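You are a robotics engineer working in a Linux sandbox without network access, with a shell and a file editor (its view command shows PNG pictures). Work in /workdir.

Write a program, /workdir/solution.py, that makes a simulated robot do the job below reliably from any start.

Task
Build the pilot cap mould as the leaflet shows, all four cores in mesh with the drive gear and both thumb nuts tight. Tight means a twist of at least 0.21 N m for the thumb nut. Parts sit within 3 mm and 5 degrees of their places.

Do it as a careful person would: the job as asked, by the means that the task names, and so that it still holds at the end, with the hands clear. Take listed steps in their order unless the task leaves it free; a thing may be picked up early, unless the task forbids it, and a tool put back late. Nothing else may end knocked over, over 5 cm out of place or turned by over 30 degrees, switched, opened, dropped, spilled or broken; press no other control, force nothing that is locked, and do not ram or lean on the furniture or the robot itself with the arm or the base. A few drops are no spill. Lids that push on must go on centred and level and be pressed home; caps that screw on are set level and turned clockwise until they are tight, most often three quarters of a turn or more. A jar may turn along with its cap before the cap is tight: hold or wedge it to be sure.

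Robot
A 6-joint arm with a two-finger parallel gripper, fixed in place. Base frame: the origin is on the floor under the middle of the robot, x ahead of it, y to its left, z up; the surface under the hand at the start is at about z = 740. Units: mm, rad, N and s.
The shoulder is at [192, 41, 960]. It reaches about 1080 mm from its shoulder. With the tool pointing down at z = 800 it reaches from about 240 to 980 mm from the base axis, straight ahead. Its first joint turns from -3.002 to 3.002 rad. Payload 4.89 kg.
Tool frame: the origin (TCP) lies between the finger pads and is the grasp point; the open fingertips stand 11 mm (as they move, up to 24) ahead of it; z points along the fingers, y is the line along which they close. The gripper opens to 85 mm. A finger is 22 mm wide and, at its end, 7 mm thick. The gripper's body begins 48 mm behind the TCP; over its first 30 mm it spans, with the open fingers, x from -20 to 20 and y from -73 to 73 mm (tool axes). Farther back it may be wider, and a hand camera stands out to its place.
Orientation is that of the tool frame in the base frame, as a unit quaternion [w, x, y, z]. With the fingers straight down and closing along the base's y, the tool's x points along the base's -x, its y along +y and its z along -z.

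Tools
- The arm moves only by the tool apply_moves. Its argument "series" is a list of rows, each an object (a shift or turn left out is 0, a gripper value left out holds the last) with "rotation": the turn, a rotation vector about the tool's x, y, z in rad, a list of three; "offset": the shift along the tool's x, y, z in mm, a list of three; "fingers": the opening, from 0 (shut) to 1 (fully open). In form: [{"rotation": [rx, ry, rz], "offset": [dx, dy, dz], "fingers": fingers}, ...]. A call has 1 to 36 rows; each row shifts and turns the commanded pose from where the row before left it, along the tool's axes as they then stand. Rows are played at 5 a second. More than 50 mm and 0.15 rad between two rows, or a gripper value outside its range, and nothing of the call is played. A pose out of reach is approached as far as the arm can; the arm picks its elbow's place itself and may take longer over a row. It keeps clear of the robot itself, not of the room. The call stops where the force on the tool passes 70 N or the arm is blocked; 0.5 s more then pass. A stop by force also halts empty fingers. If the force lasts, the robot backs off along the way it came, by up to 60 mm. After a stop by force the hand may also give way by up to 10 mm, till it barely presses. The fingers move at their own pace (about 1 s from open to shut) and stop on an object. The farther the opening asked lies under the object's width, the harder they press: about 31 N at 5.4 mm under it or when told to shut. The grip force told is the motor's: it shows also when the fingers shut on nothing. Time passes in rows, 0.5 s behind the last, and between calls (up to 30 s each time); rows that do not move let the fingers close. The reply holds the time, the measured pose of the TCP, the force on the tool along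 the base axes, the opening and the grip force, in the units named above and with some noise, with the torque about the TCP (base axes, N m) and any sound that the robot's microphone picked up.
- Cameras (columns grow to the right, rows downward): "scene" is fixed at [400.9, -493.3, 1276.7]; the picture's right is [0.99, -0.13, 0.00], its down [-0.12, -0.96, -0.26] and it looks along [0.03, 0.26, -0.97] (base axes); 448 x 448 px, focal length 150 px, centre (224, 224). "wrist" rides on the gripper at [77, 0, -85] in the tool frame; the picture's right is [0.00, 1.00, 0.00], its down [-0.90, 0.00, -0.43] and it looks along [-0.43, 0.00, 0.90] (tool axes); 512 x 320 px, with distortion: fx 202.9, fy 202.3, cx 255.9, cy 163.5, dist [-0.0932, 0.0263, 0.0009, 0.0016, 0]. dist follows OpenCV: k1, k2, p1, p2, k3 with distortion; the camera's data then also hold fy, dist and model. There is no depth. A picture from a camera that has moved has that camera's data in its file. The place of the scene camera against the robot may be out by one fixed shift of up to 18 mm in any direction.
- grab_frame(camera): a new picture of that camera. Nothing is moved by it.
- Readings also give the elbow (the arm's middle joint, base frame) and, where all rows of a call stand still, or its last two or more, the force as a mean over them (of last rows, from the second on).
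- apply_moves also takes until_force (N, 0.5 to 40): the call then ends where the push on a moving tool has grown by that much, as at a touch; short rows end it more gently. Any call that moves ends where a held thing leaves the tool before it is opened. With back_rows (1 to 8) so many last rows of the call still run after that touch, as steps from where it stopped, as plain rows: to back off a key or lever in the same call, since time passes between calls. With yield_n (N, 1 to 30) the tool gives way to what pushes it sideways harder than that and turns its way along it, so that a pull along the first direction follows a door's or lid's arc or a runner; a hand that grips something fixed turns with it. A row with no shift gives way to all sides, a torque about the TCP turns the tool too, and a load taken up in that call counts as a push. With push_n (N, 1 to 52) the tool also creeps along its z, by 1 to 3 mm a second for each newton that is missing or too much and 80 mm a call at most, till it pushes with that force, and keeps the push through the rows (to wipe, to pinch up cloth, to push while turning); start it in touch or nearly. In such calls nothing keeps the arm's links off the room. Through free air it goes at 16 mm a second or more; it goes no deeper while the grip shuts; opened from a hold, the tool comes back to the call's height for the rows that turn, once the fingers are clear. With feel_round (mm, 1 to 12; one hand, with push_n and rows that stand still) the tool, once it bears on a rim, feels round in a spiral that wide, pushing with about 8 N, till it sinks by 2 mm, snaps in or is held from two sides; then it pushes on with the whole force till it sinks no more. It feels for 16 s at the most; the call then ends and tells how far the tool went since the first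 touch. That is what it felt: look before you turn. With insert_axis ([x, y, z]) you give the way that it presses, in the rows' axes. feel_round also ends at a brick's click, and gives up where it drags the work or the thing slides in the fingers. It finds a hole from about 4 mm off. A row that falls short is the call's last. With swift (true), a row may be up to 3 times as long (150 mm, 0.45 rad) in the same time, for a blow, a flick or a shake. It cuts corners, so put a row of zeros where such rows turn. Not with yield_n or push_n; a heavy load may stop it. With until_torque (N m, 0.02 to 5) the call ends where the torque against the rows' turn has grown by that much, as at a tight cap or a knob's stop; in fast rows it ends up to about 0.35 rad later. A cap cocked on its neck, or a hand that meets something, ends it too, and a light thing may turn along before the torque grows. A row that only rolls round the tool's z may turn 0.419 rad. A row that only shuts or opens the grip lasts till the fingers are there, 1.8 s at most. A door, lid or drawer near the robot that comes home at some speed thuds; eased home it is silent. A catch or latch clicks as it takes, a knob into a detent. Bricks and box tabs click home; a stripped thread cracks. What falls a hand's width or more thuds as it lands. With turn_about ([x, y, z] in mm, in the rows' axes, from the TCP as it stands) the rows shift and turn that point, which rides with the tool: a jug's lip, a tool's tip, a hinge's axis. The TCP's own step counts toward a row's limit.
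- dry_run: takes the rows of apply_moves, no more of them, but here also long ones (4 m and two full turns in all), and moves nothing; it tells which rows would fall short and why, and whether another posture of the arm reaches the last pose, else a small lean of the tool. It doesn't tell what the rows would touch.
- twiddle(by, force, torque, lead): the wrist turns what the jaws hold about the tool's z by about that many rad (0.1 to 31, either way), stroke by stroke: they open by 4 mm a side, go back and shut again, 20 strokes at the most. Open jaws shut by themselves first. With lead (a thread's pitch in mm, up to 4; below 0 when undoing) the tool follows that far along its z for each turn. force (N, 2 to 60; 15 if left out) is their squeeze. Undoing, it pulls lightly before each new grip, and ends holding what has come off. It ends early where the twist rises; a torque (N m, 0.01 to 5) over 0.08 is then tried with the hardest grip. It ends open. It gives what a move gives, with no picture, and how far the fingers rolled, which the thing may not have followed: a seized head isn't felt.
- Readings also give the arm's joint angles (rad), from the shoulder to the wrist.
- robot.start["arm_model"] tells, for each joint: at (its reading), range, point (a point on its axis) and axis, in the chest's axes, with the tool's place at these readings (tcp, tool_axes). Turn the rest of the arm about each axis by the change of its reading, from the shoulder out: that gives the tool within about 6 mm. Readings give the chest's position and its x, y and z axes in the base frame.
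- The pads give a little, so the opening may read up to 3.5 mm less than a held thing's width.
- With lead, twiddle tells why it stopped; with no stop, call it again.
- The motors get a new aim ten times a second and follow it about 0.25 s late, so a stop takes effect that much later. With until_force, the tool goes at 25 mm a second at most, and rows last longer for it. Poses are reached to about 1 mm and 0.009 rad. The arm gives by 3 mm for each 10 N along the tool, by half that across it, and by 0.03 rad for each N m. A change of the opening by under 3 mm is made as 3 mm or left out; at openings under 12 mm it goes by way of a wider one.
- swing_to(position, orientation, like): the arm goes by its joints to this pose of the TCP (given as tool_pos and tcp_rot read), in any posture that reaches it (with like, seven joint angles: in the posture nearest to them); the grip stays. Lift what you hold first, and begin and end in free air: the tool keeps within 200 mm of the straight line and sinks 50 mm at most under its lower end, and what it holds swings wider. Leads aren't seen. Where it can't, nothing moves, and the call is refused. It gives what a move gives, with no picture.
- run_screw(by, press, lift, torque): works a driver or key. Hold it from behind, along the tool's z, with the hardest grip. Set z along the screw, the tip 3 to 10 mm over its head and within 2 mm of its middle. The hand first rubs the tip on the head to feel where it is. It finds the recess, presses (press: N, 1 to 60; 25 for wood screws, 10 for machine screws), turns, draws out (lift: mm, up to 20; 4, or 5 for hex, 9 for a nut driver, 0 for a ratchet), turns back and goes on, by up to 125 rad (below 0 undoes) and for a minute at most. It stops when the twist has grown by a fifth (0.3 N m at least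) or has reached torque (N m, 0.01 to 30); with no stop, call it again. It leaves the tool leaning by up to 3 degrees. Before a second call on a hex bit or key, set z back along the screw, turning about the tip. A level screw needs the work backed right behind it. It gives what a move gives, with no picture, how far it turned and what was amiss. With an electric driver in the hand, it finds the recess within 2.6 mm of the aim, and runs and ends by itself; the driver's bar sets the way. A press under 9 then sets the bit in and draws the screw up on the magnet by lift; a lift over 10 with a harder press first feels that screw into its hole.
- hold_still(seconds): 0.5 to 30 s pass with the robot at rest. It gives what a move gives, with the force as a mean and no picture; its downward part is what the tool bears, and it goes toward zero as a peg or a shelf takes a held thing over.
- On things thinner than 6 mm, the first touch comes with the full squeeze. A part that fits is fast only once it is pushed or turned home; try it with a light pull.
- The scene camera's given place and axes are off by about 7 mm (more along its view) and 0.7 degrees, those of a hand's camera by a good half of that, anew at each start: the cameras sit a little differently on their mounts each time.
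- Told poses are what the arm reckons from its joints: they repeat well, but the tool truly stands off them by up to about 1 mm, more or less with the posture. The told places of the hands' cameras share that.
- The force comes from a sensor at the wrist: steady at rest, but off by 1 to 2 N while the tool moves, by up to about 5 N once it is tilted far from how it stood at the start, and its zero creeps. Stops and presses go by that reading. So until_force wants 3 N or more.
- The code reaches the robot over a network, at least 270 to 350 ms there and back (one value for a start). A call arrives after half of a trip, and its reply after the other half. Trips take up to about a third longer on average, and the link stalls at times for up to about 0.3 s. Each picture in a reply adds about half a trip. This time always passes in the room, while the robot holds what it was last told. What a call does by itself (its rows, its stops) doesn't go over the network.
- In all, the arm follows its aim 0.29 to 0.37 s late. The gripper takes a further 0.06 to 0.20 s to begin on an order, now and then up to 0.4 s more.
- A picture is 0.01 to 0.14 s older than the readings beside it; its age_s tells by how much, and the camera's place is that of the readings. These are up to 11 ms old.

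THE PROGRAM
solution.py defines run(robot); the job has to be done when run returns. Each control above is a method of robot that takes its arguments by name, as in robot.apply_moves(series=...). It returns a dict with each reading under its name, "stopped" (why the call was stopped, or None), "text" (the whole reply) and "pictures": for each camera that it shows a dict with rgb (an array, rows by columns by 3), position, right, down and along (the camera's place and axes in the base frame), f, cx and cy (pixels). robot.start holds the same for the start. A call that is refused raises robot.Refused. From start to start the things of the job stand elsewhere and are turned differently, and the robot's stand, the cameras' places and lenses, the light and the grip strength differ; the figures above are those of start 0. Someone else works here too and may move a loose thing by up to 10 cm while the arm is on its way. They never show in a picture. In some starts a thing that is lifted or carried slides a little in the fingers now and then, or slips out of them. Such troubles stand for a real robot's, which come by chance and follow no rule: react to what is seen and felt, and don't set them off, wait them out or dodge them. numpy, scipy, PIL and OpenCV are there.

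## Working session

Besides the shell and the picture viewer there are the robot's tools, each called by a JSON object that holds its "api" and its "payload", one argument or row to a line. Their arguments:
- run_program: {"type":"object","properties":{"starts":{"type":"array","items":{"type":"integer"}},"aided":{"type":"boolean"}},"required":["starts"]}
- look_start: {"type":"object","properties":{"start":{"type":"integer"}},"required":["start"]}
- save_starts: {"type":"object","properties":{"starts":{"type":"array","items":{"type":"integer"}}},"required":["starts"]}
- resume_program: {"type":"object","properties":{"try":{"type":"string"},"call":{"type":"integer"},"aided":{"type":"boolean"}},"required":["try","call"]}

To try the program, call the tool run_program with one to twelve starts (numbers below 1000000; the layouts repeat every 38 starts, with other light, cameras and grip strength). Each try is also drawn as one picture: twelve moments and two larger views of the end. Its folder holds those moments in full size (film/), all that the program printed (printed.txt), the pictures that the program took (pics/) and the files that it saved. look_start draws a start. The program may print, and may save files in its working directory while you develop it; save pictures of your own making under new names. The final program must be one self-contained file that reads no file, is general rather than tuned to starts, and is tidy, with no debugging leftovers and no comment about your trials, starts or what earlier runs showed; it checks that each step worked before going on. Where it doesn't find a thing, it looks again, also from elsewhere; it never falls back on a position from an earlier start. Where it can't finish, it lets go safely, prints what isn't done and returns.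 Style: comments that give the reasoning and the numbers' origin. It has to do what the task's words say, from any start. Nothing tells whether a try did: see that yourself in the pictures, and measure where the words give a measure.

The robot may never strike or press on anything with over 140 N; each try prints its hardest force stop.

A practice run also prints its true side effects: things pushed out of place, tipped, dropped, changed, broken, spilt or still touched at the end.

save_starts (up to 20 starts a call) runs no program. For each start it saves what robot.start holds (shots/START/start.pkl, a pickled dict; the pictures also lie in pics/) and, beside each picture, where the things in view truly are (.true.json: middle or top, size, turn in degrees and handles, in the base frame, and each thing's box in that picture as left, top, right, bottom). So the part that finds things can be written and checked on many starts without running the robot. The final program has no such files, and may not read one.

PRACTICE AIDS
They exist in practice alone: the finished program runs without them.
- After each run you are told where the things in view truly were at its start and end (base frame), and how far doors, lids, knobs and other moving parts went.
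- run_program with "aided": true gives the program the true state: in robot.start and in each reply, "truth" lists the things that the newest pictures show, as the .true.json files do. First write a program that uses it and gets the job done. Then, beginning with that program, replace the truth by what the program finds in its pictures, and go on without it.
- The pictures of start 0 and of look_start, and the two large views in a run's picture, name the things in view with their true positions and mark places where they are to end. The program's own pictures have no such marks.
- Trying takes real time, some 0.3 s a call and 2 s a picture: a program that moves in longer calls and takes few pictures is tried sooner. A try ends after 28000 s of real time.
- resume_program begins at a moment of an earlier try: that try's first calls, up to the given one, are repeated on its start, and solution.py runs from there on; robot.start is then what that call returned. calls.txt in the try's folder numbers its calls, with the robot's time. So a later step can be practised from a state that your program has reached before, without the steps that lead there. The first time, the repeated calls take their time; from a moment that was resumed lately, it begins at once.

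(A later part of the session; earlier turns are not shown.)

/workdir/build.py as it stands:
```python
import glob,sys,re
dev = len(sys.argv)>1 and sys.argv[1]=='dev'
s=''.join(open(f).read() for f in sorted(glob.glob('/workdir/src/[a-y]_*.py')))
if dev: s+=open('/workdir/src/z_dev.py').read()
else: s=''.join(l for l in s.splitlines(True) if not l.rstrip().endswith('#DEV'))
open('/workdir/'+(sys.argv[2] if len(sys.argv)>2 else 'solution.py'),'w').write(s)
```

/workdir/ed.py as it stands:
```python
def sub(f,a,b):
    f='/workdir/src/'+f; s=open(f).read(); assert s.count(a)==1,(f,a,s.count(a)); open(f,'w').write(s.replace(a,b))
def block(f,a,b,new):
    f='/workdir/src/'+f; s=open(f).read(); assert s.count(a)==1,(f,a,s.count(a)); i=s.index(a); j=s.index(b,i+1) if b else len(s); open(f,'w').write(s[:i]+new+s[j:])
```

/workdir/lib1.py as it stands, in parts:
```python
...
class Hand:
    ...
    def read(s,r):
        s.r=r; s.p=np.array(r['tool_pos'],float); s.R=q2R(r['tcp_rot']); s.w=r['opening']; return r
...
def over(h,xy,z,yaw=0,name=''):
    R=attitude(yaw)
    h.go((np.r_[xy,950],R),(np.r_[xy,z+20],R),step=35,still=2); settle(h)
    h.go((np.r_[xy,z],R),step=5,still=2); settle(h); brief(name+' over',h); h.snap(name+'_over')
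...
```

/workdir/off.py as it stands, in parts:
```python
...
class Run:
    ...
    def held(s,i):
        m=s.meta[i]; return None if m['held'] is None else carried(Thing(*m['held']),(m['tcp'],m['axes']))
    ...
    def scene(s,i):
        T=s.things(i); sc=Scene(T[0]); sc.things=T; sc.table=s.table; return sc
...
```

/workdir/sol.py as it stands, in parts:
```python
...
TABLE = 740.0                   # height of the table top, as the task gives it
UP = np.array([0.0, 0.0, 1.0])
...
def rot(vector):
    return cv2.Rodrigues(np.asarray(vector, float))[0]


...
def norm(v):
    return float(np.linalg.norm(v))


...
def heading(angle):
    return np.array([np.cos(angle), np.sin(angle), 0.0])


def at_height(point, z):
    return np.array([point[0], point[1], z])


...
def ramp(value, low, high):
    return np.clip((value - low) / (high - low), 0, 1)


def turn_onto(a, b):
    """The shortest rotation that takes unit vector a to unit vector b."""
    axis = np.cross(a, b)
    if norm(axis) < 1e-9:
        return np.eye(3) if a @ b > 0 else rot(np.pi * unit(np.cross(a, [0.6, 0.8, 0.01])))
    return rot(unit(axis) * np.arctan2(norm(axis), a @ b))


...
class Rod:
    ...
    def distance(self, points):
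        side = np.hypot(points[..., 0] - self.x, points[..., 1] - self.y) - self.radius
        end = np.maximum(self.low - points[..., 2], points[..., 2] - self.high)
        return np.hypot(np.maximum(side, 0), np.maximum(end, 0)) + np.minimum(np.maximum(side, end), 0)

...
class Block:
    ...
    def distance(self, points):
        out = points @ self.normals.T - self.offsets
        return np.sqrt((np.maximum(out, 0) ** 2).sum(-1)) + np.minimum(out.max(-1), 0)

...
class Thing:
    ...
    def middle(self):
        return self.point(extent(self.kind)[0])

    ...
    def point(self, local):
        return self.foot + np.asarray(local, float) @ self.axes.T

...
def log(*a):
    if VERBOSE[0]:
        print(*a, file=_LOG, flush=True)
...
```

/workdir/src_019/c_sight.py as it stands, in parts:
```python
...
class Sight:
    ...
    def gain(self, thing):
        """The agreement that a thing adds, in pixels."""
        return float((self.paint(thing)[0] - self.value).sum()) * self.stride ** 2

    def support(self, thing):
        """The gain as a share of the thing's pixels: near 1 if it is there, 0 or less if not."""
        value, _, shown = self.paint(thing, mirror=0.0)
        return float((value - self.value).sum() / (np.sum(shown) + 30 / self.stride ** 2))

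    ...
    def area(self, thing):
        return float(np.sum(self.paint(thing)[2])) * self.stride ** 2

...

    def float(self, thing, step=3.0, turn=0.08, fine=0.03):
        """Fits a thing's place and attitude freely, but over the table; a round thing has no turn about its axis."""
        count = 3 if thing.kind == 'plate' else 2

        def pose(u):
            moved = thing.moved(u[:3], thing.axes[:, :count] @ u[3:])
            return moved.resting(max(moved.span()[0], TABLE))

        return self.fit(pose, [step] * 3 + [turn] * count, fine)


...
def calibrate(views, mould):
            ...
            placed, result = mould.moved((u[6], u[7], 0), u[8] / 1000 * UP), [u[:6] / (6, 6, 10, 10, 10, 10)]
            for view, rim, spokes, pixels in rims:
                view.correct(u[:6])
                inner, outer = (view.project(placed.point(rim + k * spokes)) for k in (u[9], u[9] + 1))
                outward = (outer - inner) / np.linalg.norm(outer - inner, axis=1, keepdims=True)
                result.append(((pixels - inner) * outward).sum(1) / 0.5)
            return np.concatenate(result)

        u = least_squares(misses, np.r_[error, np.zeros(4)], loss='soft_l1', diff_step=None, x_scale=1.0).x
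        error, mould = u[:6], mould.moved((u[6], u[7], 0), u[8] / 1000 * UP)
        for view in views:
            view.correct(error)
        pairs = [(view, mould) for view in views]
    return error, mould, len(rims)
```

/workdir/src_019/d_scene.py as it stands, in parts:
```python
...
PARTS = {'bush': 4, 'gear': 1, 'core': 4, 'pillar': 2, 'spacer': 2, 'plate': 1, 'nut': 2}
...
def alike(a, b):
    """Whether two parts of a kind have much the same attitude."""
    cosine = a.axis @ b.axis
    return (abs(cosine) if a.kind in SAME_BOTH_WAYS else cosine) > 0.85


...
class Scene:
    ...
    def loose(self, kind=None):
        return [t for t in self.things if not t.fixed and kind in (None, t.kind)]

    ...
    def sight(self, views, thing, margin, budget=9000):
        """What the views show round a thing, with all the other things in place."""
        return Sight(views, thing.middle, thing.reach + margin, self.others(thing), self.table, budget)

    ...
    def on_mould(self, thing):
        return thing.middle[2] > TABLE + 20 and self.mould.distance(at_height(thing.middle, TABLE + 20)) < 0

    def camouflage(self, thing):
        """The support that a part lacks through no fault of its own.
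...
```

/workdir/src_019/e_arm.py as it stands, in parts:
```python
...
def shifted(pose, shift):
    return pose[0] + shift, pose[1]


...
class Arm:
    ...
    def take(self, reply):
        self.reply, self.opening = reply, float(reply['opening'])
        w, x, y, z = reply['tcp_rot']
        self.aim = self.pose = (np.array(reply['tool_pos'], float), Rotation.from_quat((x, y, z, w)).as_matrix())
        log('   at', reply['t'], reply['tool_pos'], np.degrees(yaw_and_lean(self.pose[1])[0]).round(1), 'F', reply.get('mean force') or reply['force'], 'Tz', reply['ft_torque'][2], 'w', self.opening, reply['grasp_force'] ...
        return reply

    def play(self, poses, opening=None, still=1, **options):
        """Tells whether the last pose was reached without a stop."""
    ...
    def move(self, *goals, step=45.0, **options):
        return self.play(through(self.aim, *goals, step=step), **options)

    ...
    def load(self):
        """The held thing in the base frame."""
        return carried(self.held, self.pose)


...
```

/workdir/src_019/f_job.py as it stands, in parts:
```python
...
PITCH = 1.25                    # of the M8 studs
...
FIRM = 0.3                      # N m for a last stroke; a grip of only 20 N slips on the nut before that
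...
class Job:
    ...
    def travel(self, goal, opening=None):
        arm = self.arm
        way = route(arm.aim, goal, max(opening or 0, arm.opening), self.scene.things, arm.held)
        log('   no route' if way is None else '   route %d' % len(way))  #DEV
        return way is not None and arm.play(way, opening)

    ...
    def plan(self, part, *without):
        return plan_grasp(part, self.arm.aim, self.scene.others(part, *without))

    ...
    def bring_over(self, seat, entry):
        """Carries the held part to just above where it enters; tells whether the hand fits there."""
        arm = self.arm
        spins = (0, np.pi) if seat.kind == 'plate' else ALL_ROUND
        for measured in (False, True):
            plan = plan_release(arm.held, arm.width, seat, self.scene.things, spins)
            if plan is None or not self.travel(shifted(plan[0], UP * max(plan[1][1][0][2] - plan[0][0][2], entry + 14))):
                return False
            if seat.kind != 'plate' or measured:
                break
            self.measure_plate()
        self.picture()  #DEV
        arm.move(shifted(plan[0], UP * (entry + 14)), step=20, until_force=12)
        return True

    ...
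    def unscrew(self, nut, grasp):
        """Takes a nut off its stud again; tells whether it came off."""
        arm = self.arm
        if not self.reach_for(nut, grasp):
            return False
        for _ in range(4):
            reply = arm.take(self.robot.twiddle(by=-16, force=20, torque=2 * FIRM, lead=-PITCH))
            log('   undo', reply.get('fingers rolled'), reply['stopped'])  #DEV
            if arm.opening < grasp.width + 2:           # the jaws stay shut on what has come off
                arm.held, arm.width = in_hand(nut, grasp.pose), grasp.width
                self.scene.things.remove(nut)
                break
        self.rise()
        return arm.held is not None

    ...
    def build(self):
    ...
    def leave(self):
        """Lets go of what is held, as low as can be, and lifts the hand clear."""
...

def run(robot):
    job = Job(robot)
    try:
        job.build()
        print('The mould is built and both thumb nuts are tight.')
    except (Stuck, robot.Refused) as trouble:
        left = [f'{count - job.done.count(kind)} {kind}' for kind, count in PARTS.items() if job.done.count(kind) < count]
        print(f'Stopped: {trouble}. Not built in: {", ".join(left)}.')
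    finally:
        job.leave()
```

```bash
cd /workdir; cat src/e_arm.py
```

```text
# ---------------------------------------------------------------- the arm
# A pose is a pair: the TCP's place and the tool's axes (as columns).

# The links, from robot.start["arm_model"]: the first axis stands at x = 60, the shoulder at z = 960.
SHOULDER = np.array([60.0, 0.0, 960.0])
UPPER_ARM, FOREARM, WRIST_ASIDE, WRIST_LINK, HAND_LENGTH = 425.0, 392.0, 133.5, 100.0, 242.0
CAMERA = np.array([77.0, 0.0, -85.0])       # in tool axes, as the task gives it
TRAVEL = TABLE + 128                        # 20 mm over the tallest parts, the pillars
GIVE = 0.3                                  # mm a newton along the tool, as the task gives it
FINGERS_DOWN = np.diag([-1.0, 1.0, -1.0])
ALL_ROUND = np.arange(36) * np.pi / 18


def attitude(yaw, lean=(0.0, 0.0)):
    """Tool axes: fingers down and turned by yaw, then swung so that they point toward lean (x, y)."""
    return rot((lean[1], -lean[0], 0)) @ rot(yaw * UP) @ FINGERS_DOWN


def yaw_and_lean(axes):
    flat = np.hypot(*axes[:2, 2])
    lean = axes[:2, 2] * (np.arctan2(flat, -axes[2, 2]) / flat if flat > 1e-9 else 1)
    upright = rot((-lean[1], lean[0], 0)) @ axes @ FINGERS_DOWN
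    return np.arctan2(upright[1, 0], upright[0, 0]), lean


def polar(point):
    """Distance and direction from the arm's first axis."""
    return apart(point, SHOULDER), np.arctan2(point[1], point[0] - SHOULDER[0])


def arm_heading(pose):
    """The first joint's angle."""
    radius, direction = polar(pose[0] - HAND_LENGTH * pose[1][:, 2])
    return direction - np.arcsin(WRIST_ASIDE / max(radius, WRIST_ASIDE))


def arm_joints(pose):
    """Middles of the wrist's three joints and the elbow, or None if the pose isn't well in reach."""
    (x, _, z), wrist = pose[1].T, pose[0] - HAND_LENGTH * pose[1][:, 2]
    ahead, left = heading(arm_heading(pose)), heading(arm_heading(pose) + np.pi / 2)
    link = np.array([-z[2] * left[1], z[2] * left[0], z[0] * left[1] - z[1] * left[0]])
    if polar(wrist)[0] < 220 or norm(link) < 0.45:
        return None
    link = unit(link)
    middle = wrist - WRIST_LINK * link
    out, up = (middle - SHOULDER) @ ahead, middle[2] - SHOULDER[2]
    cosine = (out ** 2 + up ** 2 - UPPER_ARM ** 2 - FOREARM ** 2) / (2 * UPPER_ARM * FOREARM)
    # The elbow stays bent by 0.22 to 2.6 rad, and the last joint within 2.95 rad of its middle.
    if not np.cos(2.6) < cosine < np.cos(0.22) or -link @ x < np.cos(2.95):
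        return None
    rise = np.arctan2(up, out) + np.arctan2(FOREARM * np.sqrt(1 - cosine ** 2), UPPER_ARM + FOREARM * cosine)
    return wrist, middle, middle - WRIST_ASIDE * left, SHOULDER + UPPER_ARM * (np.cos(rise) * ahead + np.sin(rise) * UP)


def between(start, goal, step=45.0):
    """Poses from one to another, a row apart.  The wrist never rolls through its end stop."""
    rolls = [arm_heading(pose) + wrap(yaw_and_lean(pose[1])[0] - arm_heading(pose)) for pose in (start, goal)]
    leans = [yaw_and_lean(pose[1])[1] for pose in (start, goal)]
    (r0, a0), (r1, a1) = polar(start[0]), polar(goal[0])
    length = norm(np.array([r1 - r0, (a1 - a0) * max(r0, r1), goal[0][2] - start[0][2]]))
    turn = abs(rolls[1] - rolls[0]) + norm(leans[1] - leans[0])
    count = int(max(1, np.ceil(length / step), np.ceil(turn / 0.14)))
    poses = []
    for t in np.arange(1, count + 1) / count:           # on an arc round the robot, which keeps clear of it
        place = SHOULDER + (r0 + t * (r1 - r0)) * heading(a0 + t * (a1 - a0))
        poses.append((at_height(place, start[0][2] + t * (goal[0][2] - start[0][2])),
                      attitude(rolls[0] + t * (rolls[1] - rolls[0]), leans[0] + t * (leans[1] - leans[0]))))
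    return poses


def through(start, *goals, step=45.0):
    return [pose for a, b in zip((start, *goals), goals) for pose in between(a, b, step)]


def shifted(pose, shift):
    return pose[0] + shift, pose[1]


def carried(held, pose):
    """A thing given in tool axes, in the base frame."""
    return replace(held, foot=pose[0] + pose[1] @ held.foot, axes=pose[1] @ held.axes)


def in_hand(thing, pose):
    return replace(thing, foot=(thing.foot - pose[0]) @ pose[1], axes=pose[1].T @ thing.axes)


def pose_for(held, thing):
    """The pose at which the held thing is where that thing is."""
    axes = thing.axes @ held.axes.T
    return thing.foot - axes @ held.foot, axes


class Dropped(Exception):
    """The part has left the fingers."""


class Arm:
    """Plays poses as rows.  Rows count from the commanded pose, so that is followed as `aim`."""

    def __init__(self, robot):
        self.robot = robot
        self.held, self.width = None, 0.0               # the part in the fingers, in tool axes, and its width there
        self.take(robot.start)

    def take(self, reply):
        self.reply, self.opening = reply, float(reply['opening'])
        w, x, y, z = reply['tcp_rot']
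        self.aim = self.pose = (np.array(reply['tool_pos'], float), Rotation.from_quat((x, y, z, w)).as_matrix())
        log('   at', reply['t'], reply['tool_pos'], np.degrees(yaw_and_lean(self.pose[1])[0]).round(1), 'F', reply.get('mean force') or reply['force'], 'Tz', reply['ft_torque'][2], 'w', self.opening, reply['grasp_force'], reply.get('stopped') or '')  #DEV
        return reply

    def play(self, poses, opening=None, still=1, **options):
        """Tells whether the last pose was reached without a stop."""
        poses = list(poses) or [self.aim]
        poses += poses[-1:] * still
        for first in range(0, len(poses), 36):
            path = [self.aim] + poses[first:first + 36]
            rows = [{'offset': ((b[0] - a[0]) @ a[1]).tolist(), 'rotation': rotvec(a[1].T @ b[1]).tolist()}
                    for a, b in zip(path, path[1:])]
            if opening is not None:
                rows[0]['fingers'] = float(np.clip(opening / 85, 0, 1))
            stopped = self.take(self.robot.apply_moves(series=rows, **options))['stopped']
            if stopped and "row's line" in stopped:     # a touch leaves the commanded pose on the path
                self.aim = min(through(*path, step=0.2), key=lambda pose: norm(pose[0] - self.pose[0]))
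            elif 'push_n' in options:                   # the commanded pose lies lower by what the arm gives
                self.aim = shifted(self.pose, -GIVE * options['push_n'] * UP * (not stopped))
            elif not stopped:
                self.aim = self.trimmed(path[-1])
            if self.held is not None and (self.opening < self.width - 7 or 'left the tool' in (stopped or '')):
                raise Dropped
            if stopped or norm(self.pose[0] - path[-1][0]) > 6 and 'push_n' not in options:
                return False
        return True

    def trimmed(self, aim):
        """The commanded pose, drawn toward the reading so that errors of reckoning fade.

        The joints move in steps that are worth up to 0.9 mm and 0.008 rad at the tool.  A miss
        within that says little; one beyond it is real, unless the hand is leaning on something.
        """
        if norm(self.reply['force']) > (8 if self.held is not None and self.held.kind == 'plate' else 5):   # it weighs 6 N
            return aim
        miss, turn = self.pose[0] - aim[0] - 0.35 * UP, rotvec(self.pose[1] @ aim[1].T)
        return aim[0] + miss - 0.88 * np.clip(miss, -0.9, 0.9), rot(turn - 0.88 * np.clip(turn, -0.008, 0.008)) @ aim[1]

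    def move(self, *goals, step=45.0, **options):
        return self.play(through(self.aim, *goals, step=step), **options)

    def shift(self, offset, **options):
        return self.move(shifted(self.aim, offset), **options)

    def fingers(self, opening):
        self.play([], opening=opening, still=2)

    @property
    def load(self):
        """The held thing in the base frame."""
        return carried(self.held, self.pose)


# ---------------------------------------------------------------- keeping clear

def skin(solids, spacing):
    """Points on the surfaces of solids."""
    points = []
    for solid in solids:
        low, high = solid.bounds()
        ticks = [np.linspace(a, b, int(np.ceil((b - a) / spacing)) + 1) for a, b in zip(low, high)]
        if isinstance(solid, Block):
            lattice = np.stack(np.meshgrid(*ticks), -1).reshape(-1, 3)
            points += list(lattice[solid.distance(lattice) > -0.01])
        elif solid.high > solid.low:
            points += [(solid.x, solid.y, z) + solid.radius * heading(a) for z in ticks[2] for a in np.arange(12) * np.pi / 6]
    return np.array(points)


@lru_cache(None)
def part_skin(kind):
    return skin(SHAPES[kind], 14)


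@lru_cache(None)
def hand_balls(opening):
    """The hand as balls in tool axes: points on the fingers, large balls for the body and the camera."""
    blocks = gripper_blocks(opening)
    points = np.vstack([skin(blocks[1:5], 7.5), skin(blocks[:1] + blocks[5:], 15)])
    bulk = [(0, 0, z, 44) for z in (-105, -135, -165, -195)] + [(74, 0, -97, 28), (45, 0, -110, 28)]
    return np.vstack([np.c_[points, np.zeros(len(points))], bulk])


def gaps(poses, opening, things, held=None):
    """The least distance of arm, hand and load from the table (first) and from each solid near by.

    None if a pose is out of reach.
    """
    local, balls = hand_balls(round(opening)), []
    if held is not None:
        points = held.point(part_skin(held.kind))
        local = np.vstack([local, np.c_[points, np.zeros(len(points))]])
    for pose in poses:
        joints = arm_joints(pose)
        if joints is None:
            return None
        a, b, c, elbow = joints
        links = np.array([a, b, (b + c) / 2, c, 0.75 * c + 0.25 * elbow, (c + elbow) / 2])
        balls += [np.c_[pose[0] + local[:, :3] @ pose[1].T, local[:, 3]], np.c_[links, np.full(len(links), 66)]]
    balls = np.vstack(balls)
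    found = [(balls[:, 2] - balls[:, 3]).min() - TABLE]
    for thing in things:
        near = balls[((balls[:, :3] - thing.middle) ** 2).sum(1) < (balls[:, 3] + thing.reach + 30) ** 2]
        if len(near):
            points = (near[:, :3] - thing.foot) @ thing.axes
            found += [(s.distance(points) - near[:, 3]).min() for s in SHAPES[thing.kind] if s.low != s.high]
    return np.array(found)


def clearance(poses, opening, things, held=None):
    found = gaps(poses, opening, things, held)
    return -np.inf if found is None else found.min()


def crowding(found, wanted=7.0):
    """A cost for gaps smaller than wanted; the table's height is known well, so it may be near."""
    if found is None or found[0] < 1.5 or found.min() < 0.3:
        return np.inf
    return float(np.sum(np.maximum(wanted - found[1:], 0) ** 2))


def lowest(pose, opening, held=None):
    """How far the hand or its load hangs under the TCP."""
    balls = hand_balls(round(opening))
    drop = (balls[:, 3] - balls[:, :3] @ pose[1][2]).max()
    return drop if held is None else max(drop, pose[0][2] - carried(held, pose).span()[0])


def way_up(pose, opening, held=None, straight=45.0):
    """Two poses that lead from a low pose to travelling height: straight up, then inward if need be."""
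    top = max(TRAVEL + lowest(pose, opening, held), pose[0][2])
    low = shifted(pose, UP * min(straight, top - pose[0][2]))
    for inward in (0, 25, 50, 90):
        high = (at_height(pose[0], top) - inward * heading(polar(pose[0])[1]), pose[1])
        if all(arm_joints(p) is not None for p in (pose, low, high)):
            return low, high
    return None


def route(start, goal, opening, things, held=None):
    """Poses between two at travelling height; it swerves toward the robot where it has to."""
    best, most = None, -np.inf
    for inward, rise in ((0, 0), (0, 25), (60, 0), (130, 25), (220, 50), (300, 60)):
        vias = [(p - min(inward, max(polar(p)[0] - 450, 0)) * heading(polar(p)[1]) + rise * UP, axes)
                for p, axes in (start, goal)] if inward or rise else []
        poses = through(start, *vias, goal)
        room = min(clearance(poses[:-1] or poses, opening, things, held), 15) - inward / 100 - rise / 100
        if room > most:
            best, most = poses, room
        if room >= 15 - inward / 100 - rise / 100:
            break
    return best if most > 0 else None


def viewpoints(target, start, things, count):
    """Poses from which the camera sees a point from near by, each from another side."""
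    outward, options = heading(polar(target)[1]), []
    for lean in (0.0, 0.3, 0.6):
        for yaw in polar(target)[1] + np.array([0, 0.7, -0.7, 1.4, -1.4, 2.2, -2.2, 2.7]):
            axes = attitude(yaw, lean * outward[:2])
            hang = lowest((target, axes), 85)
            # Rays through the free middle of the picture: the lens looks 0.44 rad toward the fingers.
            for pitch in (0.5, 0.25, 0.0):
                for side in (0.0, 0.35, -0.35):
                    ray = axes @ unit(np.array([-np.sin(pitch), side, np.cos(pitch)]))
                    for height in (0, 50):
                        eye_z = TRAVEL + height + hang + (axes @ CAMERA)[2]
                        distance = (eye_z - target[2]) / max(-ray[2], 0.1)
                        pose = (target - distance * ray - axes @ CAMERA, axes)
                        if ray[2] < -0.62 and arm_joints(pose) is not None:
                            options.append((distance + 60 * abs(side) + 40 * lean, pose, ray))
    chosen, rays = [], []
    while options and len(chosen) < count:
        def cost(option):
            turn = norm(rotvec((chosen[-1] if chosen else start)[1].T @ option[1][1]))
            alike = max([np.cos(2 * np.arccos(min(option[2] @ ray, 1))) for ray in rays], default=0)
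            return option[0] + 15 * turn + 400 * max(alike - 0.3, 0)

        options.sort(key=cost)
        while options:
            _, pose, ray = options.pop(0)
            line = target - np.arange(45, 200, 8)[:, None] * ray
            hidden = any(t.distance(line).min() < 4 for t in things if t.distance(target) > 0)
            if not hidden and clearance([pose], 85, things) > 15:
                chosen.append(pose)
                rays.append(ray)
                break
    return chosen


# Where each part can be held: a stretch of its axis, its width there, and how far down the
# fingertips go when they come along the axis.  At that depth they clear the mould.  A second
# grip serves only to get a part out of a corner or to turn it over.
GRIPS = {'bush': [(20, 28, 30, 21), (0, 20, 22, None)], 'gear': [(12, 26, 24, 14.5), (0, 12, 54, None)],
         'core': [(37, 76, 24.4, 54), (0, 24, 13, None)], 'pillar': [(40, 100, 16, 76)], 'spacer': [(0, 38, 24, 20)],
         'plate': [(9, 37, 22, 14)], 'nut': [(6, 16, 28, 3.5)]}
MOST_LEAN = 1.0                 # beyond this the wrist comes down on the table


@dataclass
class Grasp:
    pose: tuple
    width: float
    opening: float
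    way: tuple          # the poses of way_up
    cost: float


def swung_holds(kind, low, high, width, swing):
    """Holds on one stretch of a part with the fingers swung away from its axis."""
    part, axes = Thing(kind, np.zeros(3)), FINGERS_DOWN @ rot((0, swing, 0))
    balls, line, tilts = hand_balls(round(width + 1)), np.arange(low + 0.5, high), (0.0, *LYING.get(kind, ()))
    rests = [part.moved(turn=(0, -tilt * np.sign(swing), 0)).resting() for tilt in tilts]
    groups = {}
    for height in np.arange(low - 9, high + 10, 1.5):   # a point of the axis on the pads' middle line,
        for past in (0.0, 1.5, 3.0, 6.0, 9.0, 12.0):    # and how far the tips go past it
            x, z = (line - height) * np.sin(swing), past + (line - height) * np.cos(swing)
            touch = np.sum((np.abs(x) < 10.5) & (z > 0.5) & (z < 36))
            tcp = UP * height - (tips_ahead(width) - past) * axes[:, 2]
            hand = tcp + balls[:, :3] @ axes.T
            if touch >= 5 and part.distance(hand).min() > 0.3:
                free = tuple(t for t, rest in zip(tilts, rests) if (rest.point(hand)[:, 2] - balls[:, 3]).min() > TABLE + 2)
                cost = (2 * (18 - min(touch, 18)) + 12 * max(min(high - low - 2, 10) - touch, 0)
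                        + 0.3 * abs(height - (low + high) / 2) + abs(past - 9))
                groups.setdefault(free, []).append((cost, height, past, tcp))
    groups.pop((), None)
    for free, options in groups.items():                # the best, and the best that keep back, high or low
        picks = [min(options, key=lambda o: o[0] + a * o[1] + b * o[2]) for a, b in ((0, 0), (0, 4), (-1.5, 0), (1.5, 0))]
        for cost, _, _, tcp in {option[1:3]: option for option in picks}.values():
            yield cost, free[0], tcp, axes


@lru_cache(None)
def holds(kind):
    """Ways to have the pads on a part, in the part's axes: (cost, tilt, width, TCP, tool axes).

    The fingers always close square to the axis.  They may be swung away from it, to reach far or
    to turn a part over.  The tilt is the least at which the part can then be set on the table.
    """
    found = []
    for low, high, width, depth in GRIPS[kind]:
        if depth is not None:
            found += [(extra, 0.0, width, UP * (tips_ahead(width) + depth + extra), FINGERS_DOWN)
                      for extra in (0, 8) if depth + extra < high - 6]
        for swing in (0.2, 0.35, 0.5, 0.65, 0.8, 0.9, 1.0) * (depth is not None) + (1.3, 1.5, 1.75, 2.0, 2.15, 2.35, 2.6):
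            for side in (1, -1):
                found += [(cost + 40 + 60 * swing + 100 * (depth is None), tilt, width, tcp, axes)
                          for cost, tilt, tcp, axes in swung_holds(kind, low, high, width, side * swing)]
    return found


def plan_grasp(part, start, others):
    """The best grasp that is in reach and clear of the other things, or None."""
    options, best, points = [], None, part.point(part_skin(part.kind))
    for cover in others:
        rising = [cover.distance(points + rise * UP).min() for rise in (0, 8, 16, 24, 36, 50)]
        if not cover.fixed and min(rising) < min(rising[0], 0) - 2:
            return None                                 # it would lift that thing with it
    for spin in ALL_ROUND:
        frame = turn_onto(UP, part.axis) @ rot(spin * UP)
        for cost, tilt, width, tcp, axes in holds(part.kind):
            axes = frame @ axes
            lean = np.arccos(np.clip(-axes[2, 2], -1, 1))
            if lean < MOST_LEAN:                        # upright pads and little turning are preferred
                cost += 30 * max(lean - 0.7, 0) + 40 * abs(axes[2, 1]) + 3 - np.trace(start[1].T @ axes)
                cost += 250 * (tilt > 0) + 250 * (tilt > max(part.tilt - 0.3, 0))       # each costs another grasp
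                options.append((cost, width, (part.foot + frame @ tcp, axes)))
    near = [t for t in others if t.distance(part.middle) < 420]
    for cost, width, pose in sorted(options, key=lambda option: option[0]):
        if best is not None and cost >= best.cost:
            break
        if crowding(gaps([pose], width + 1, near)) == np.inf:
            continue
        way = way_up(pose, width, in_hand(part, pose))
        if way is None:
            continue
        path = [pose] + through(pose, *way, step=22)
        for spare in (22, 13, 7):
            total = cost + (22 - spare) + crowding(gaps(path, width + spare, near))
            if total < (np.inf if best is None else best.cost) and clearance(path, width + spare, [part]) > 1:
                best = Grasp(pose, width, width + spare, way, total)
    return best


def plan_release(held, width, place, things, spins):
    """The turn about its axis at which the held part is best put in a place: (pose, way up) or None."""
    best, least = None, np.inf
    for spin in spins:
        pose = pose_for(held, place.moved(turn=spin * UP))
        way = way_up(pose, width, held, straight=70)
        if way is None or pose[1][2, 2] > 0.1:
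            continue
        found = gaps([pose] + through(pose, *way, step=22), width + 9, things)
        roll = abs(wrap(yaw_and_lean(pose[1])[0] - arm_heading(pose)))
        cost = crowding(None if found is None else found + 1.5, 9.0) + 2 * roll
        if cost < least:
            best, least = (pose, way), cost
    return best


def plan_put_down(held, width, scene, near):
    """Ways to set the held part on the table, as (pose, way up, the part's tilt); upright ones first."""
    hanging = carried(held, (np.zeros(3), FINGERS_DOWN))
    spots = scene.free_spots(hanging.reach, (near + scene.mould.foot) / 2)
    for tilt in (0.0, *LYING.get(held.kind, ())):
        turned = hanging.tilted(tilt)
        for spot in spots[:100:4]:
            # A lying part is laid with its top toward the robot: the hand then leans outward to take it.
            facing = polar(spot)[1] + np.pi - np.arctan2(turned.axis[1], turned.axis[0])
            spins = facing + np.arange(-3, 4) * 0.2 if 0 < tilt < 3 else ALL_ROUND
            plan = plan_release(held, width, turned.moved(spot - turned.middle).resting(), scene.things, spins)
            if plan is not None and gaps(plan[:1], width + 9, scene.things, held)[1:].min(initial=9) > 4:
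                yield *plan, tilt
```

View /workdir/runs/020_start46/film.png

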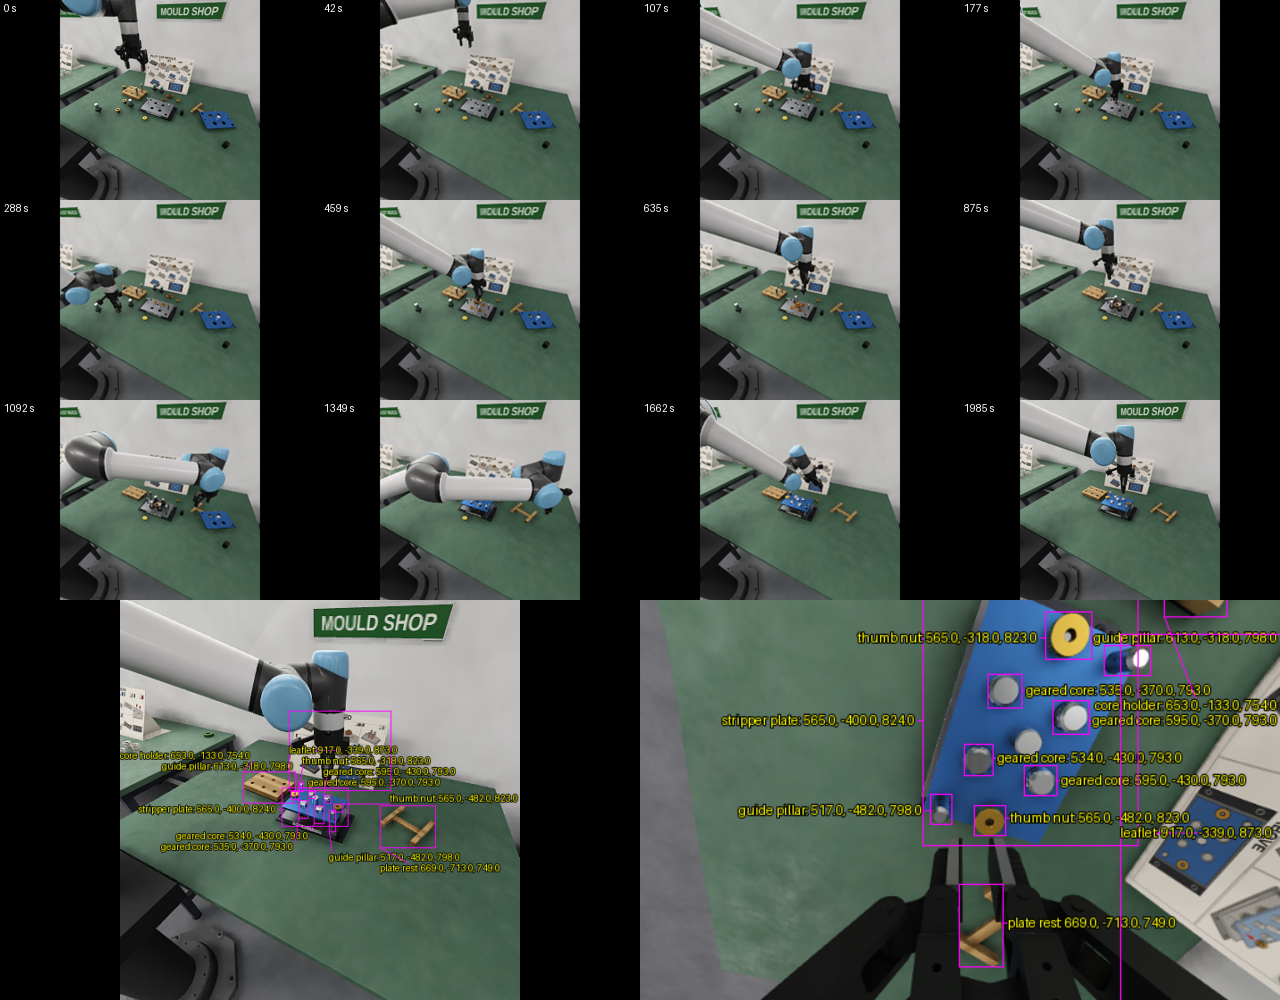

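```bash
cd /workdir; python3 build.py clean clean.py; wc -l clean.py; cat > lint.py <<'E'
import ast,sys,collections,re
src=open(sys.argv[1]).read(); tree=ast.parse(src)
loads=collections.Counter()
for n in ast.walk(tree):
    if isinstance(n,ast.Name) and isinstance(n.ctx,ast.Load): loads[n.id]+=1
    if isinstance(n,ast.Attribute) and isinstance(n.ctx,ast.Load): loads[n.attr]+=1
for n in ast.walk(tree):
    if isinstance(n,(ast.FunctionDef,ast.ClassDef)) and not loads[n.name] and not n.name.startswith('__'): print('unused def',n.name,n.lineno)
    if isinstance(n,(ast.Import,ast.ImportFrom)):
        for a in n.names:
            if not loads[a.asname or a.name]: print('unused import',a.name)
    if isinstance(n,ast.Attribute) and isinstance(n.ctx,ast.Store) and not loads[n.attr]: print('unused attr',n.attr,n.lineno)
for n in tree.body:
    if isinstance(n,ast.Assign):
        for t in ast.walk(n):
            if isinstance(t,ast.Name) and isinstance(t.ctx,ast.Store) and not loads[t.id] and t.id!='_': print('unused global',t.id)
defined={n.name for n in tree.body if isinstance(n,(ast.FunctionDef,ast.ClassDef))}|{t.id for n in tree.body if isinstance(n,ast.Assign) for t in ast.walk(n) if isinstance(t,ast.Name) and isinstance(t.ctx,ast.Store)}|{a.asname or a.name for n in tree.body if isinstance(n,(ast.Import,ast.ImportFrom)) for a in n.names}
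import builtins
for f in ast.walk(tree):
    if isinstance(f,ast.FunctionDef):
        st={t.id for t in ast.walk(f) if isinstance(t,ast.Name) and isinstance(t.ctx,ast.Store)}|{a.arg for g in ast.walk(f) if isinstance(g,ast.arguments) for a in g.args+g.kwonlyargs+[x for x in (g.vararg,g.kwarg) if x]}
        ld={t.id for t in ast.walk(f) if isinstance(t,ast.Name) and isinstance(t.ctx,ast.Load)}
        for x in st-ld-{'_','self'}: print('unused local',f.name,x)
        inner={g.name for g in ast.walk(f) if isinstance(g,ast.FunctionDef)}|{h.name for h in ast.walk(f) if isinstance(h,ast.ExceptHandler)}
        if f in tree.body or any(f in c.body for c in tree.body if isinstance(c,ast.ClassDef)):
            for x in ld-st-defined-inner-set(dir(builtins)): print('undefined',f.name,x)
for i,l in enumerate(src.split('\n'),1):
    if len(l)>120: print('long',i,len(l))
E
python3 lint.py clean.py; grep -n "truth\|DEV\|log(\|open(" clean.py; for m in $(grep -o "^    '[a-z]*':  *(" clean.py | tr -d "':( "); do echo -n "$m:$(grep -c "'$m'" clean.py) "; done
```

```text
1843 clean.py
unused def run 1834
unused local unscrew reply
long 579 121
long 749 123
long 842 127
long 848 122
long 868 121
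long 899 131
long 909 124
long 1121 123
long 1153 126
long 1309 124
long 1315 122
long 1332 122
long 1537 132
long 1654 121
long 1690 131
long 1703 121
long 1840 122
table:2 beyond:2 bronze:5 golden:8 wood:3 shade:2 black:5 matt:3 teeth:2 hole:4 chrome:10 steel:2 bright:5 grey:2 flank:2 blue:2 gap:2 paper:2 
```

```bash
cd /workdir; cat ed.py; for n in 579 749 842 848 868 899 909 1121 1153 1309 1315 1332 1537 1654 1690 1703 1840; do sed -n ${n}p clean.py; done
```

```text
def sub(f,a,b):
    f='/workdir/src/'+f; s=open(f).read(); assert s.count(a)==1,(f,a,s.count(a)); open(f,'w').write(s.replace(a,b))
def block(f,a,b,new):
    f='/workdir/src/'+f; s=open(f).read(); assert s.count(a)==1,(f,a,s.count(a)); i=s.index(a); j=s.index(b,i+1) if b else len(s); open(f,'w').write(s[:i]+new+s[j:])
                    best, mould = score, Thing('mould', np.array([middle.real, middle.imag, TABLE]), rot(yaw * UP), True)
        near = [t for t in self.things if (not t.fixed or t.kind in ('leaflet', 'holder')) and t.distance(centre) < radius]
        guesses += [Thing('rest', at_height(t.foot, TABLE), turn_onto(t.axis, UP) @ t.axes, True) for t in self.loose('plate')]
        best = max(fits, key=lambda t: whole.gain(t) + (0.1 * whole.area(t) + 800) * (last is not None and t is fits[-1]))
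            images[-1][sight.chosen[0]] = np.c_[ramp(sight.value, 0.75, 0.35), sight.eye[2] + sight.ray[2] * sight.depth]
                fits.append(sight.float(max((t for t in fits if t.kind == kind and t.tilt > 0.01), key=sight.merit), 4, 0.15, 0.1))
        refuted = sum(t.kind == thing.kind and alike(t, thing) and norm(t.middle - thing.middle) < 12 for t in self.refuted)
        if norm(self.reply['force']) > (8 if self.held is not None and self.held.kind == 'plate' else 5):   # it weighs 6 N
            points += [(solid.x, solid.y, z) + solid.radius * heading(a) for z in ticks[2] for a in np.arange(12) * np.pi / 6]
                free = tuple(t for t, rest in zip(tilts, rests) if (rest.point(hand)[:, 2] - balls[:, 3]).min() > TABLE + 2)
        picks = [min(options, key=lambda o: o[0] + a * o[1] + b * o[2]) for a, b in ((0, 0), (0, 4), (-1.5, 0), (1.5, 0))]
        for swing in (0.2, 0.35, 0.5, 0.65, 0.8, 0.9, 1.0) * (depth is not None) + (1.3, 1.5, 1.75, 2.0, 2.15, 2.35, 2.6):
        gone = area > 150 and (elsewhere or sight.support(seen) + self.scene.camouflage(seen) < 0) and not self.scene.on_mould(part)
            if plan is None or not self.travel(shifted(plan[0], UP * max(plan[1][1][0][2] - plan[0][0][2], entry + 14))):
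                arm.play([], still=9, push_n=7 if before > entry - 4 else 14, yield_n=1.5, insert_axis=(-UP @ arm.aim[1]).tolist())
        if arm.load.foot[2] - seat.foot[2] < 4:         # its thread meets the stud's 7.5 mm up, unless it is upside down
        left = [f'{count - job.done.count(kind)} {kind}' for kind, count in PARTS.items() if job.done.count(kind) < count]
```

```bash
cd /workdir; cat > e1.py <<'E'
from ed import *
sub('c_sight.py',"""                    best, mould = score, Thing('mould', np.array([middle.real, middle.imag, TABLE]), rot(yaw * UP), True)
""","""                    foot = np.array([middle.real, middle.imag, TABLE])
                    best, mould = score, Thing('mould', foot, rot(yaw * UP), True)
""")
sub('c_sight.py',", loss='soft_l1', diff_step=None, x_scale=1.0).x",", loss='soft_l1', x_scale=1.0).x")
sub('d_scene.py',"""        near = [t for t in self.things if (not t.fixed or t.kind in ('leaflet', 'holder')) and t.distance(centre) < radius]
""","""        near = [t for t in self.things
                if (not t.fixed or t.kind in ('leaflet', 'holder')) and t.distance(centre) < radius]
""")
sub('d_scene.py',"""        guesses += [Thing('rest', at_height(t.foot, TABLE), turn_onto(t.axis, UP) @ t.axes, True) for t in self.loose('plate')]
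""","""        guesses += [Thing('rest', at_height(plate.foot, TABLE), turn_onto(plate.axis, UP) @ plate.axes, True)
                    for plate in self.loose('plate')]
""")
sub('d_scene.py',"""        best = max(fits, key=lambda t: whole.gain(t) + (0.1 * whole.area(t) + 800) * (last is not None and t is fits[-1]))
""","""        stayed = None if last is None else fits[-1]     # it is seldom moved, so that place has a head start
        best = max(fits, key=lambda t: whole.gain(t) + (0.1 * whole.area(t) + 800) * (t is stayed))
""")
sub('d_scene.py',"""            images[-1][sight.chosen[0]] = np.c_[ramp(sight.value, 0.75, 0.35), sight.eye[2] + sight.ray[2] * sight.depth]
""","""            heights = sight.eye[2] + sight.ray[2] * sight.depth
            images[-1][sight.chosen[0]] = np.c_[ramp(sight.value, 0.75, 0.35), heights]
""")
sub('d_scene.py',"""                fits.append(sight.float(max((t for t in fits if t.kind == kind and t.tilt > 0.01), key=sight.merit), 4, 0.15, 0.1))
""","""                likeliest = max((t for t in fits if t.kind == kind and t.tilt > 0.01), key=sight.merit)
                fits.append(sight.float(likeliest, 4, 0.15, 0.1))
""")
sub('d_scene.py',"""        refuted = sum(t.kind == thing.kind and alike(t, thing) and norm(t.middle - thing.middle) < 12 for t in self.refuted)
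""","""        refuted = sum(t.kind == thing.kind and alike(t, thing) and norm(t.middle - thing.middle) < 12
                      for t in self.refuted)
""")
sub('e_arm.py',"""        if norm(self.reply['force']) > (8 if self.held is not None and self.held.kind == 'plate' else 5):   # it weighs 6 N
""","""        heavy = self.held is not None and self.held.kind == 'plate'         # it weighs 6 N
        if norm(self.reply['force']) > (8 if heavy else 5):
""")
sub('e_arm.py',"""            points += [(solid.x, solid.y, z) + solid.radius * heading(a) for z in ticks[2] for a in np.arange(12) * np.pi / 6]
""","""            points += [(solid.x, solid.y, z) + solid.radius * heading(a)
                       for z in ticks[2] for a in np.arange(12) * np.pi / 6]
""")
sub('e_arm.py',"""                free = tuple(t for t, rest in zip(tilts, rests) if (rest.point(hand)[:, 2] - balls[:, 3]).min() > TABLE + 2)
""","""                free = tuple(tilt for tilt, rest in zip(tilts, rests)
                             if (rest.point(hand)[:, 2] - balls[:, 3]).min() > TABLE + 2)
""")
sub('e_arm.py',"""        picks = [min(options, key=lambda o: o[0] + a * o[1] + b * o[2]) for a, b in ((0, 0), (0, 4), (-1.5, 0), (1.5, 0))]
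""","""        picks = [min(options, key=lambda o: o[0] + a * o[1] + b * o[2])
                 for a, b in ((0, 0), (0, 4), (-1.5, 0), (1.5, 0))]
""")
sub('e_arm.py',"""        for swing in (0.2, 0.35, 0.5, 0.65, 0.8, 0.9, 1.0) * (depth is not None) + (1.3, 1.5, 1.75, 2.0, 2.15, 2.35, 2.6):
""","""        for swing in SWINGS_ASIDE if depth is None else SWINGS_ABOVE + SWINGS_ASIDE:
""")
sub('e_arm.py',"""MOST_LEAN = 1.0                 # beyond this the wrist comes down on the table
""","""MOST_LEAN = 1.0                 # beyond this the wrist comes down on the table
# Angles between the fingers and a part's axis: for a part that stands, and for one that has fallen over.
SWINGS_ABOVE = (0.2, 0.35, 0.5, 0.65, 0.8, 0.9, 1.0)
SWINGS_ASIDE = (1.3, 1.5, 1.75, 2.0, 2.15, 2.35, 2.6)
""")
sub('f_job.py',"""        gone = area > 150 and (elsewhere or sight.support(seen) + self.scene.camouflage(seen) < 0) and not self.scene.on_mould(part)
""","""        absent = sight.support(seen) + self.scene.camouflage(seen) < 0
        gone = area > 150 and (elsewhere or absent) and not self.scene.on_mould(part)
""")
sub('f_job.py',"""            if plan is None or not self.travel(shifted(plan[0], UP * max(plan[1][1][0][2] - plan[0][0][2], entry + 14))):
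                return False
""","""            if plan is None:
                return False
            pose, (_, high) = plan
            if not self.travel(shifted(pose, UP * max(high[0][2] - pose[0][2], entry + 14))):
                return False
""")
sub('f_job.py',"arm.move(shifted(plan[0], UP * (entry + 14)), step=20, until_force=12)","arm.move(shifted(pose, UP * (entry + 14)), step=20, until_force=12)")
sub('f_job.py',"""                arm.play([], still=9, push_n=7 if before > entry - 4 else 14, yield_n=1.5, insert_axis=(-UP @ arm.aim[1]).tolist())
""","""                push = 7 if before > entry - 4 else 14  # in its hole it can no longer tip
                arm.play([], still=9, push_n=push, yield_n=1.5, insert_axis=(-UP @ arm.aim[1]).tolist())
""")
sub('f_job.py',"""        if arm.load.foot[2] - seat.foot[2] < 4:         # its thread meets the stud's 7.5 mm up, unless it is upside down
""","""        if arm.load.foot[2] - seat.foot[2] < 4:         # the threads meet 7.5 mm up, unless it is upside down
""")
sub('f_job.py',"""            reply = arm.take(self.robot.twiddle(by=-16, force=20, torque=2 * FIRM, lead=-PITCH))
            log('   undo', reply.get('fingers rolled'), reply['stopped'])  #DEV
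""","""            arm.take(self.robot.twiddle(by=-16, force=20, torque=2 * FIRM, lead=-PITCH))
            log('   undo', arm.reply.get('fingers rolled'), arm.reply['stopped'])  #DEV
""")
block('f_job.py',"def run(robot):",None,'''def run(robot):
    job = Job(robot)
    try:
        job.build()
        print('The mould is built and both thumb nuts are tight.')
    except Exception as trouble:                        # whatever went wrong, the hand has to let go
        log(_tb.format_exc())  #DEV
        left = [f'{count - job.done.count(kind)} {kind}' for kind, count in PARTS.items()
                if job.done.count(kind) < count]
        print(f'Stopped: {trouble}. Not built in: {", ".join(left)}.')
    job.leave()
''')
E
python3 e1.py; sed -i 's/sight\.float(/sight.fit_free(/g; s/def float(/def fit_free(/' src/*.py; grep -l "\.float(" *.py; python3 build.py clean clean.py; python3 lint.py clean.py; grep -n "fit_free" clean.py
```

```text
clean.py
e1.py
sol.py
solution.py
t8.py
unused def run 1853
533:    def fit_free(self, thing, step=3.0, turn=0.08, fine=0.03):
778:            return sight.fit_free(sight.fit_free(thing, 4, 0.04), 1.5, 0.015)
788:        free = sight.fit_free(thing if abs(tilt - thing.tilt) > 0.05 else plain)
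831:                thing = (sight.fit_free(thing, step, step / 120, 0.1) if kind == 'plate'
905:                fits.append(sight.fit_free(likeliest, 4, 0.15, 0.1))
1659:        fitted = sight.fit_free(sight.fit_free(plate, 2.5, 0.04), 1.0, 0.012)
```

```bash
cd /workdir; python3 build.py clean; python3 -c "import solution" && cp -r src src_021
```

```text
(no output)
```

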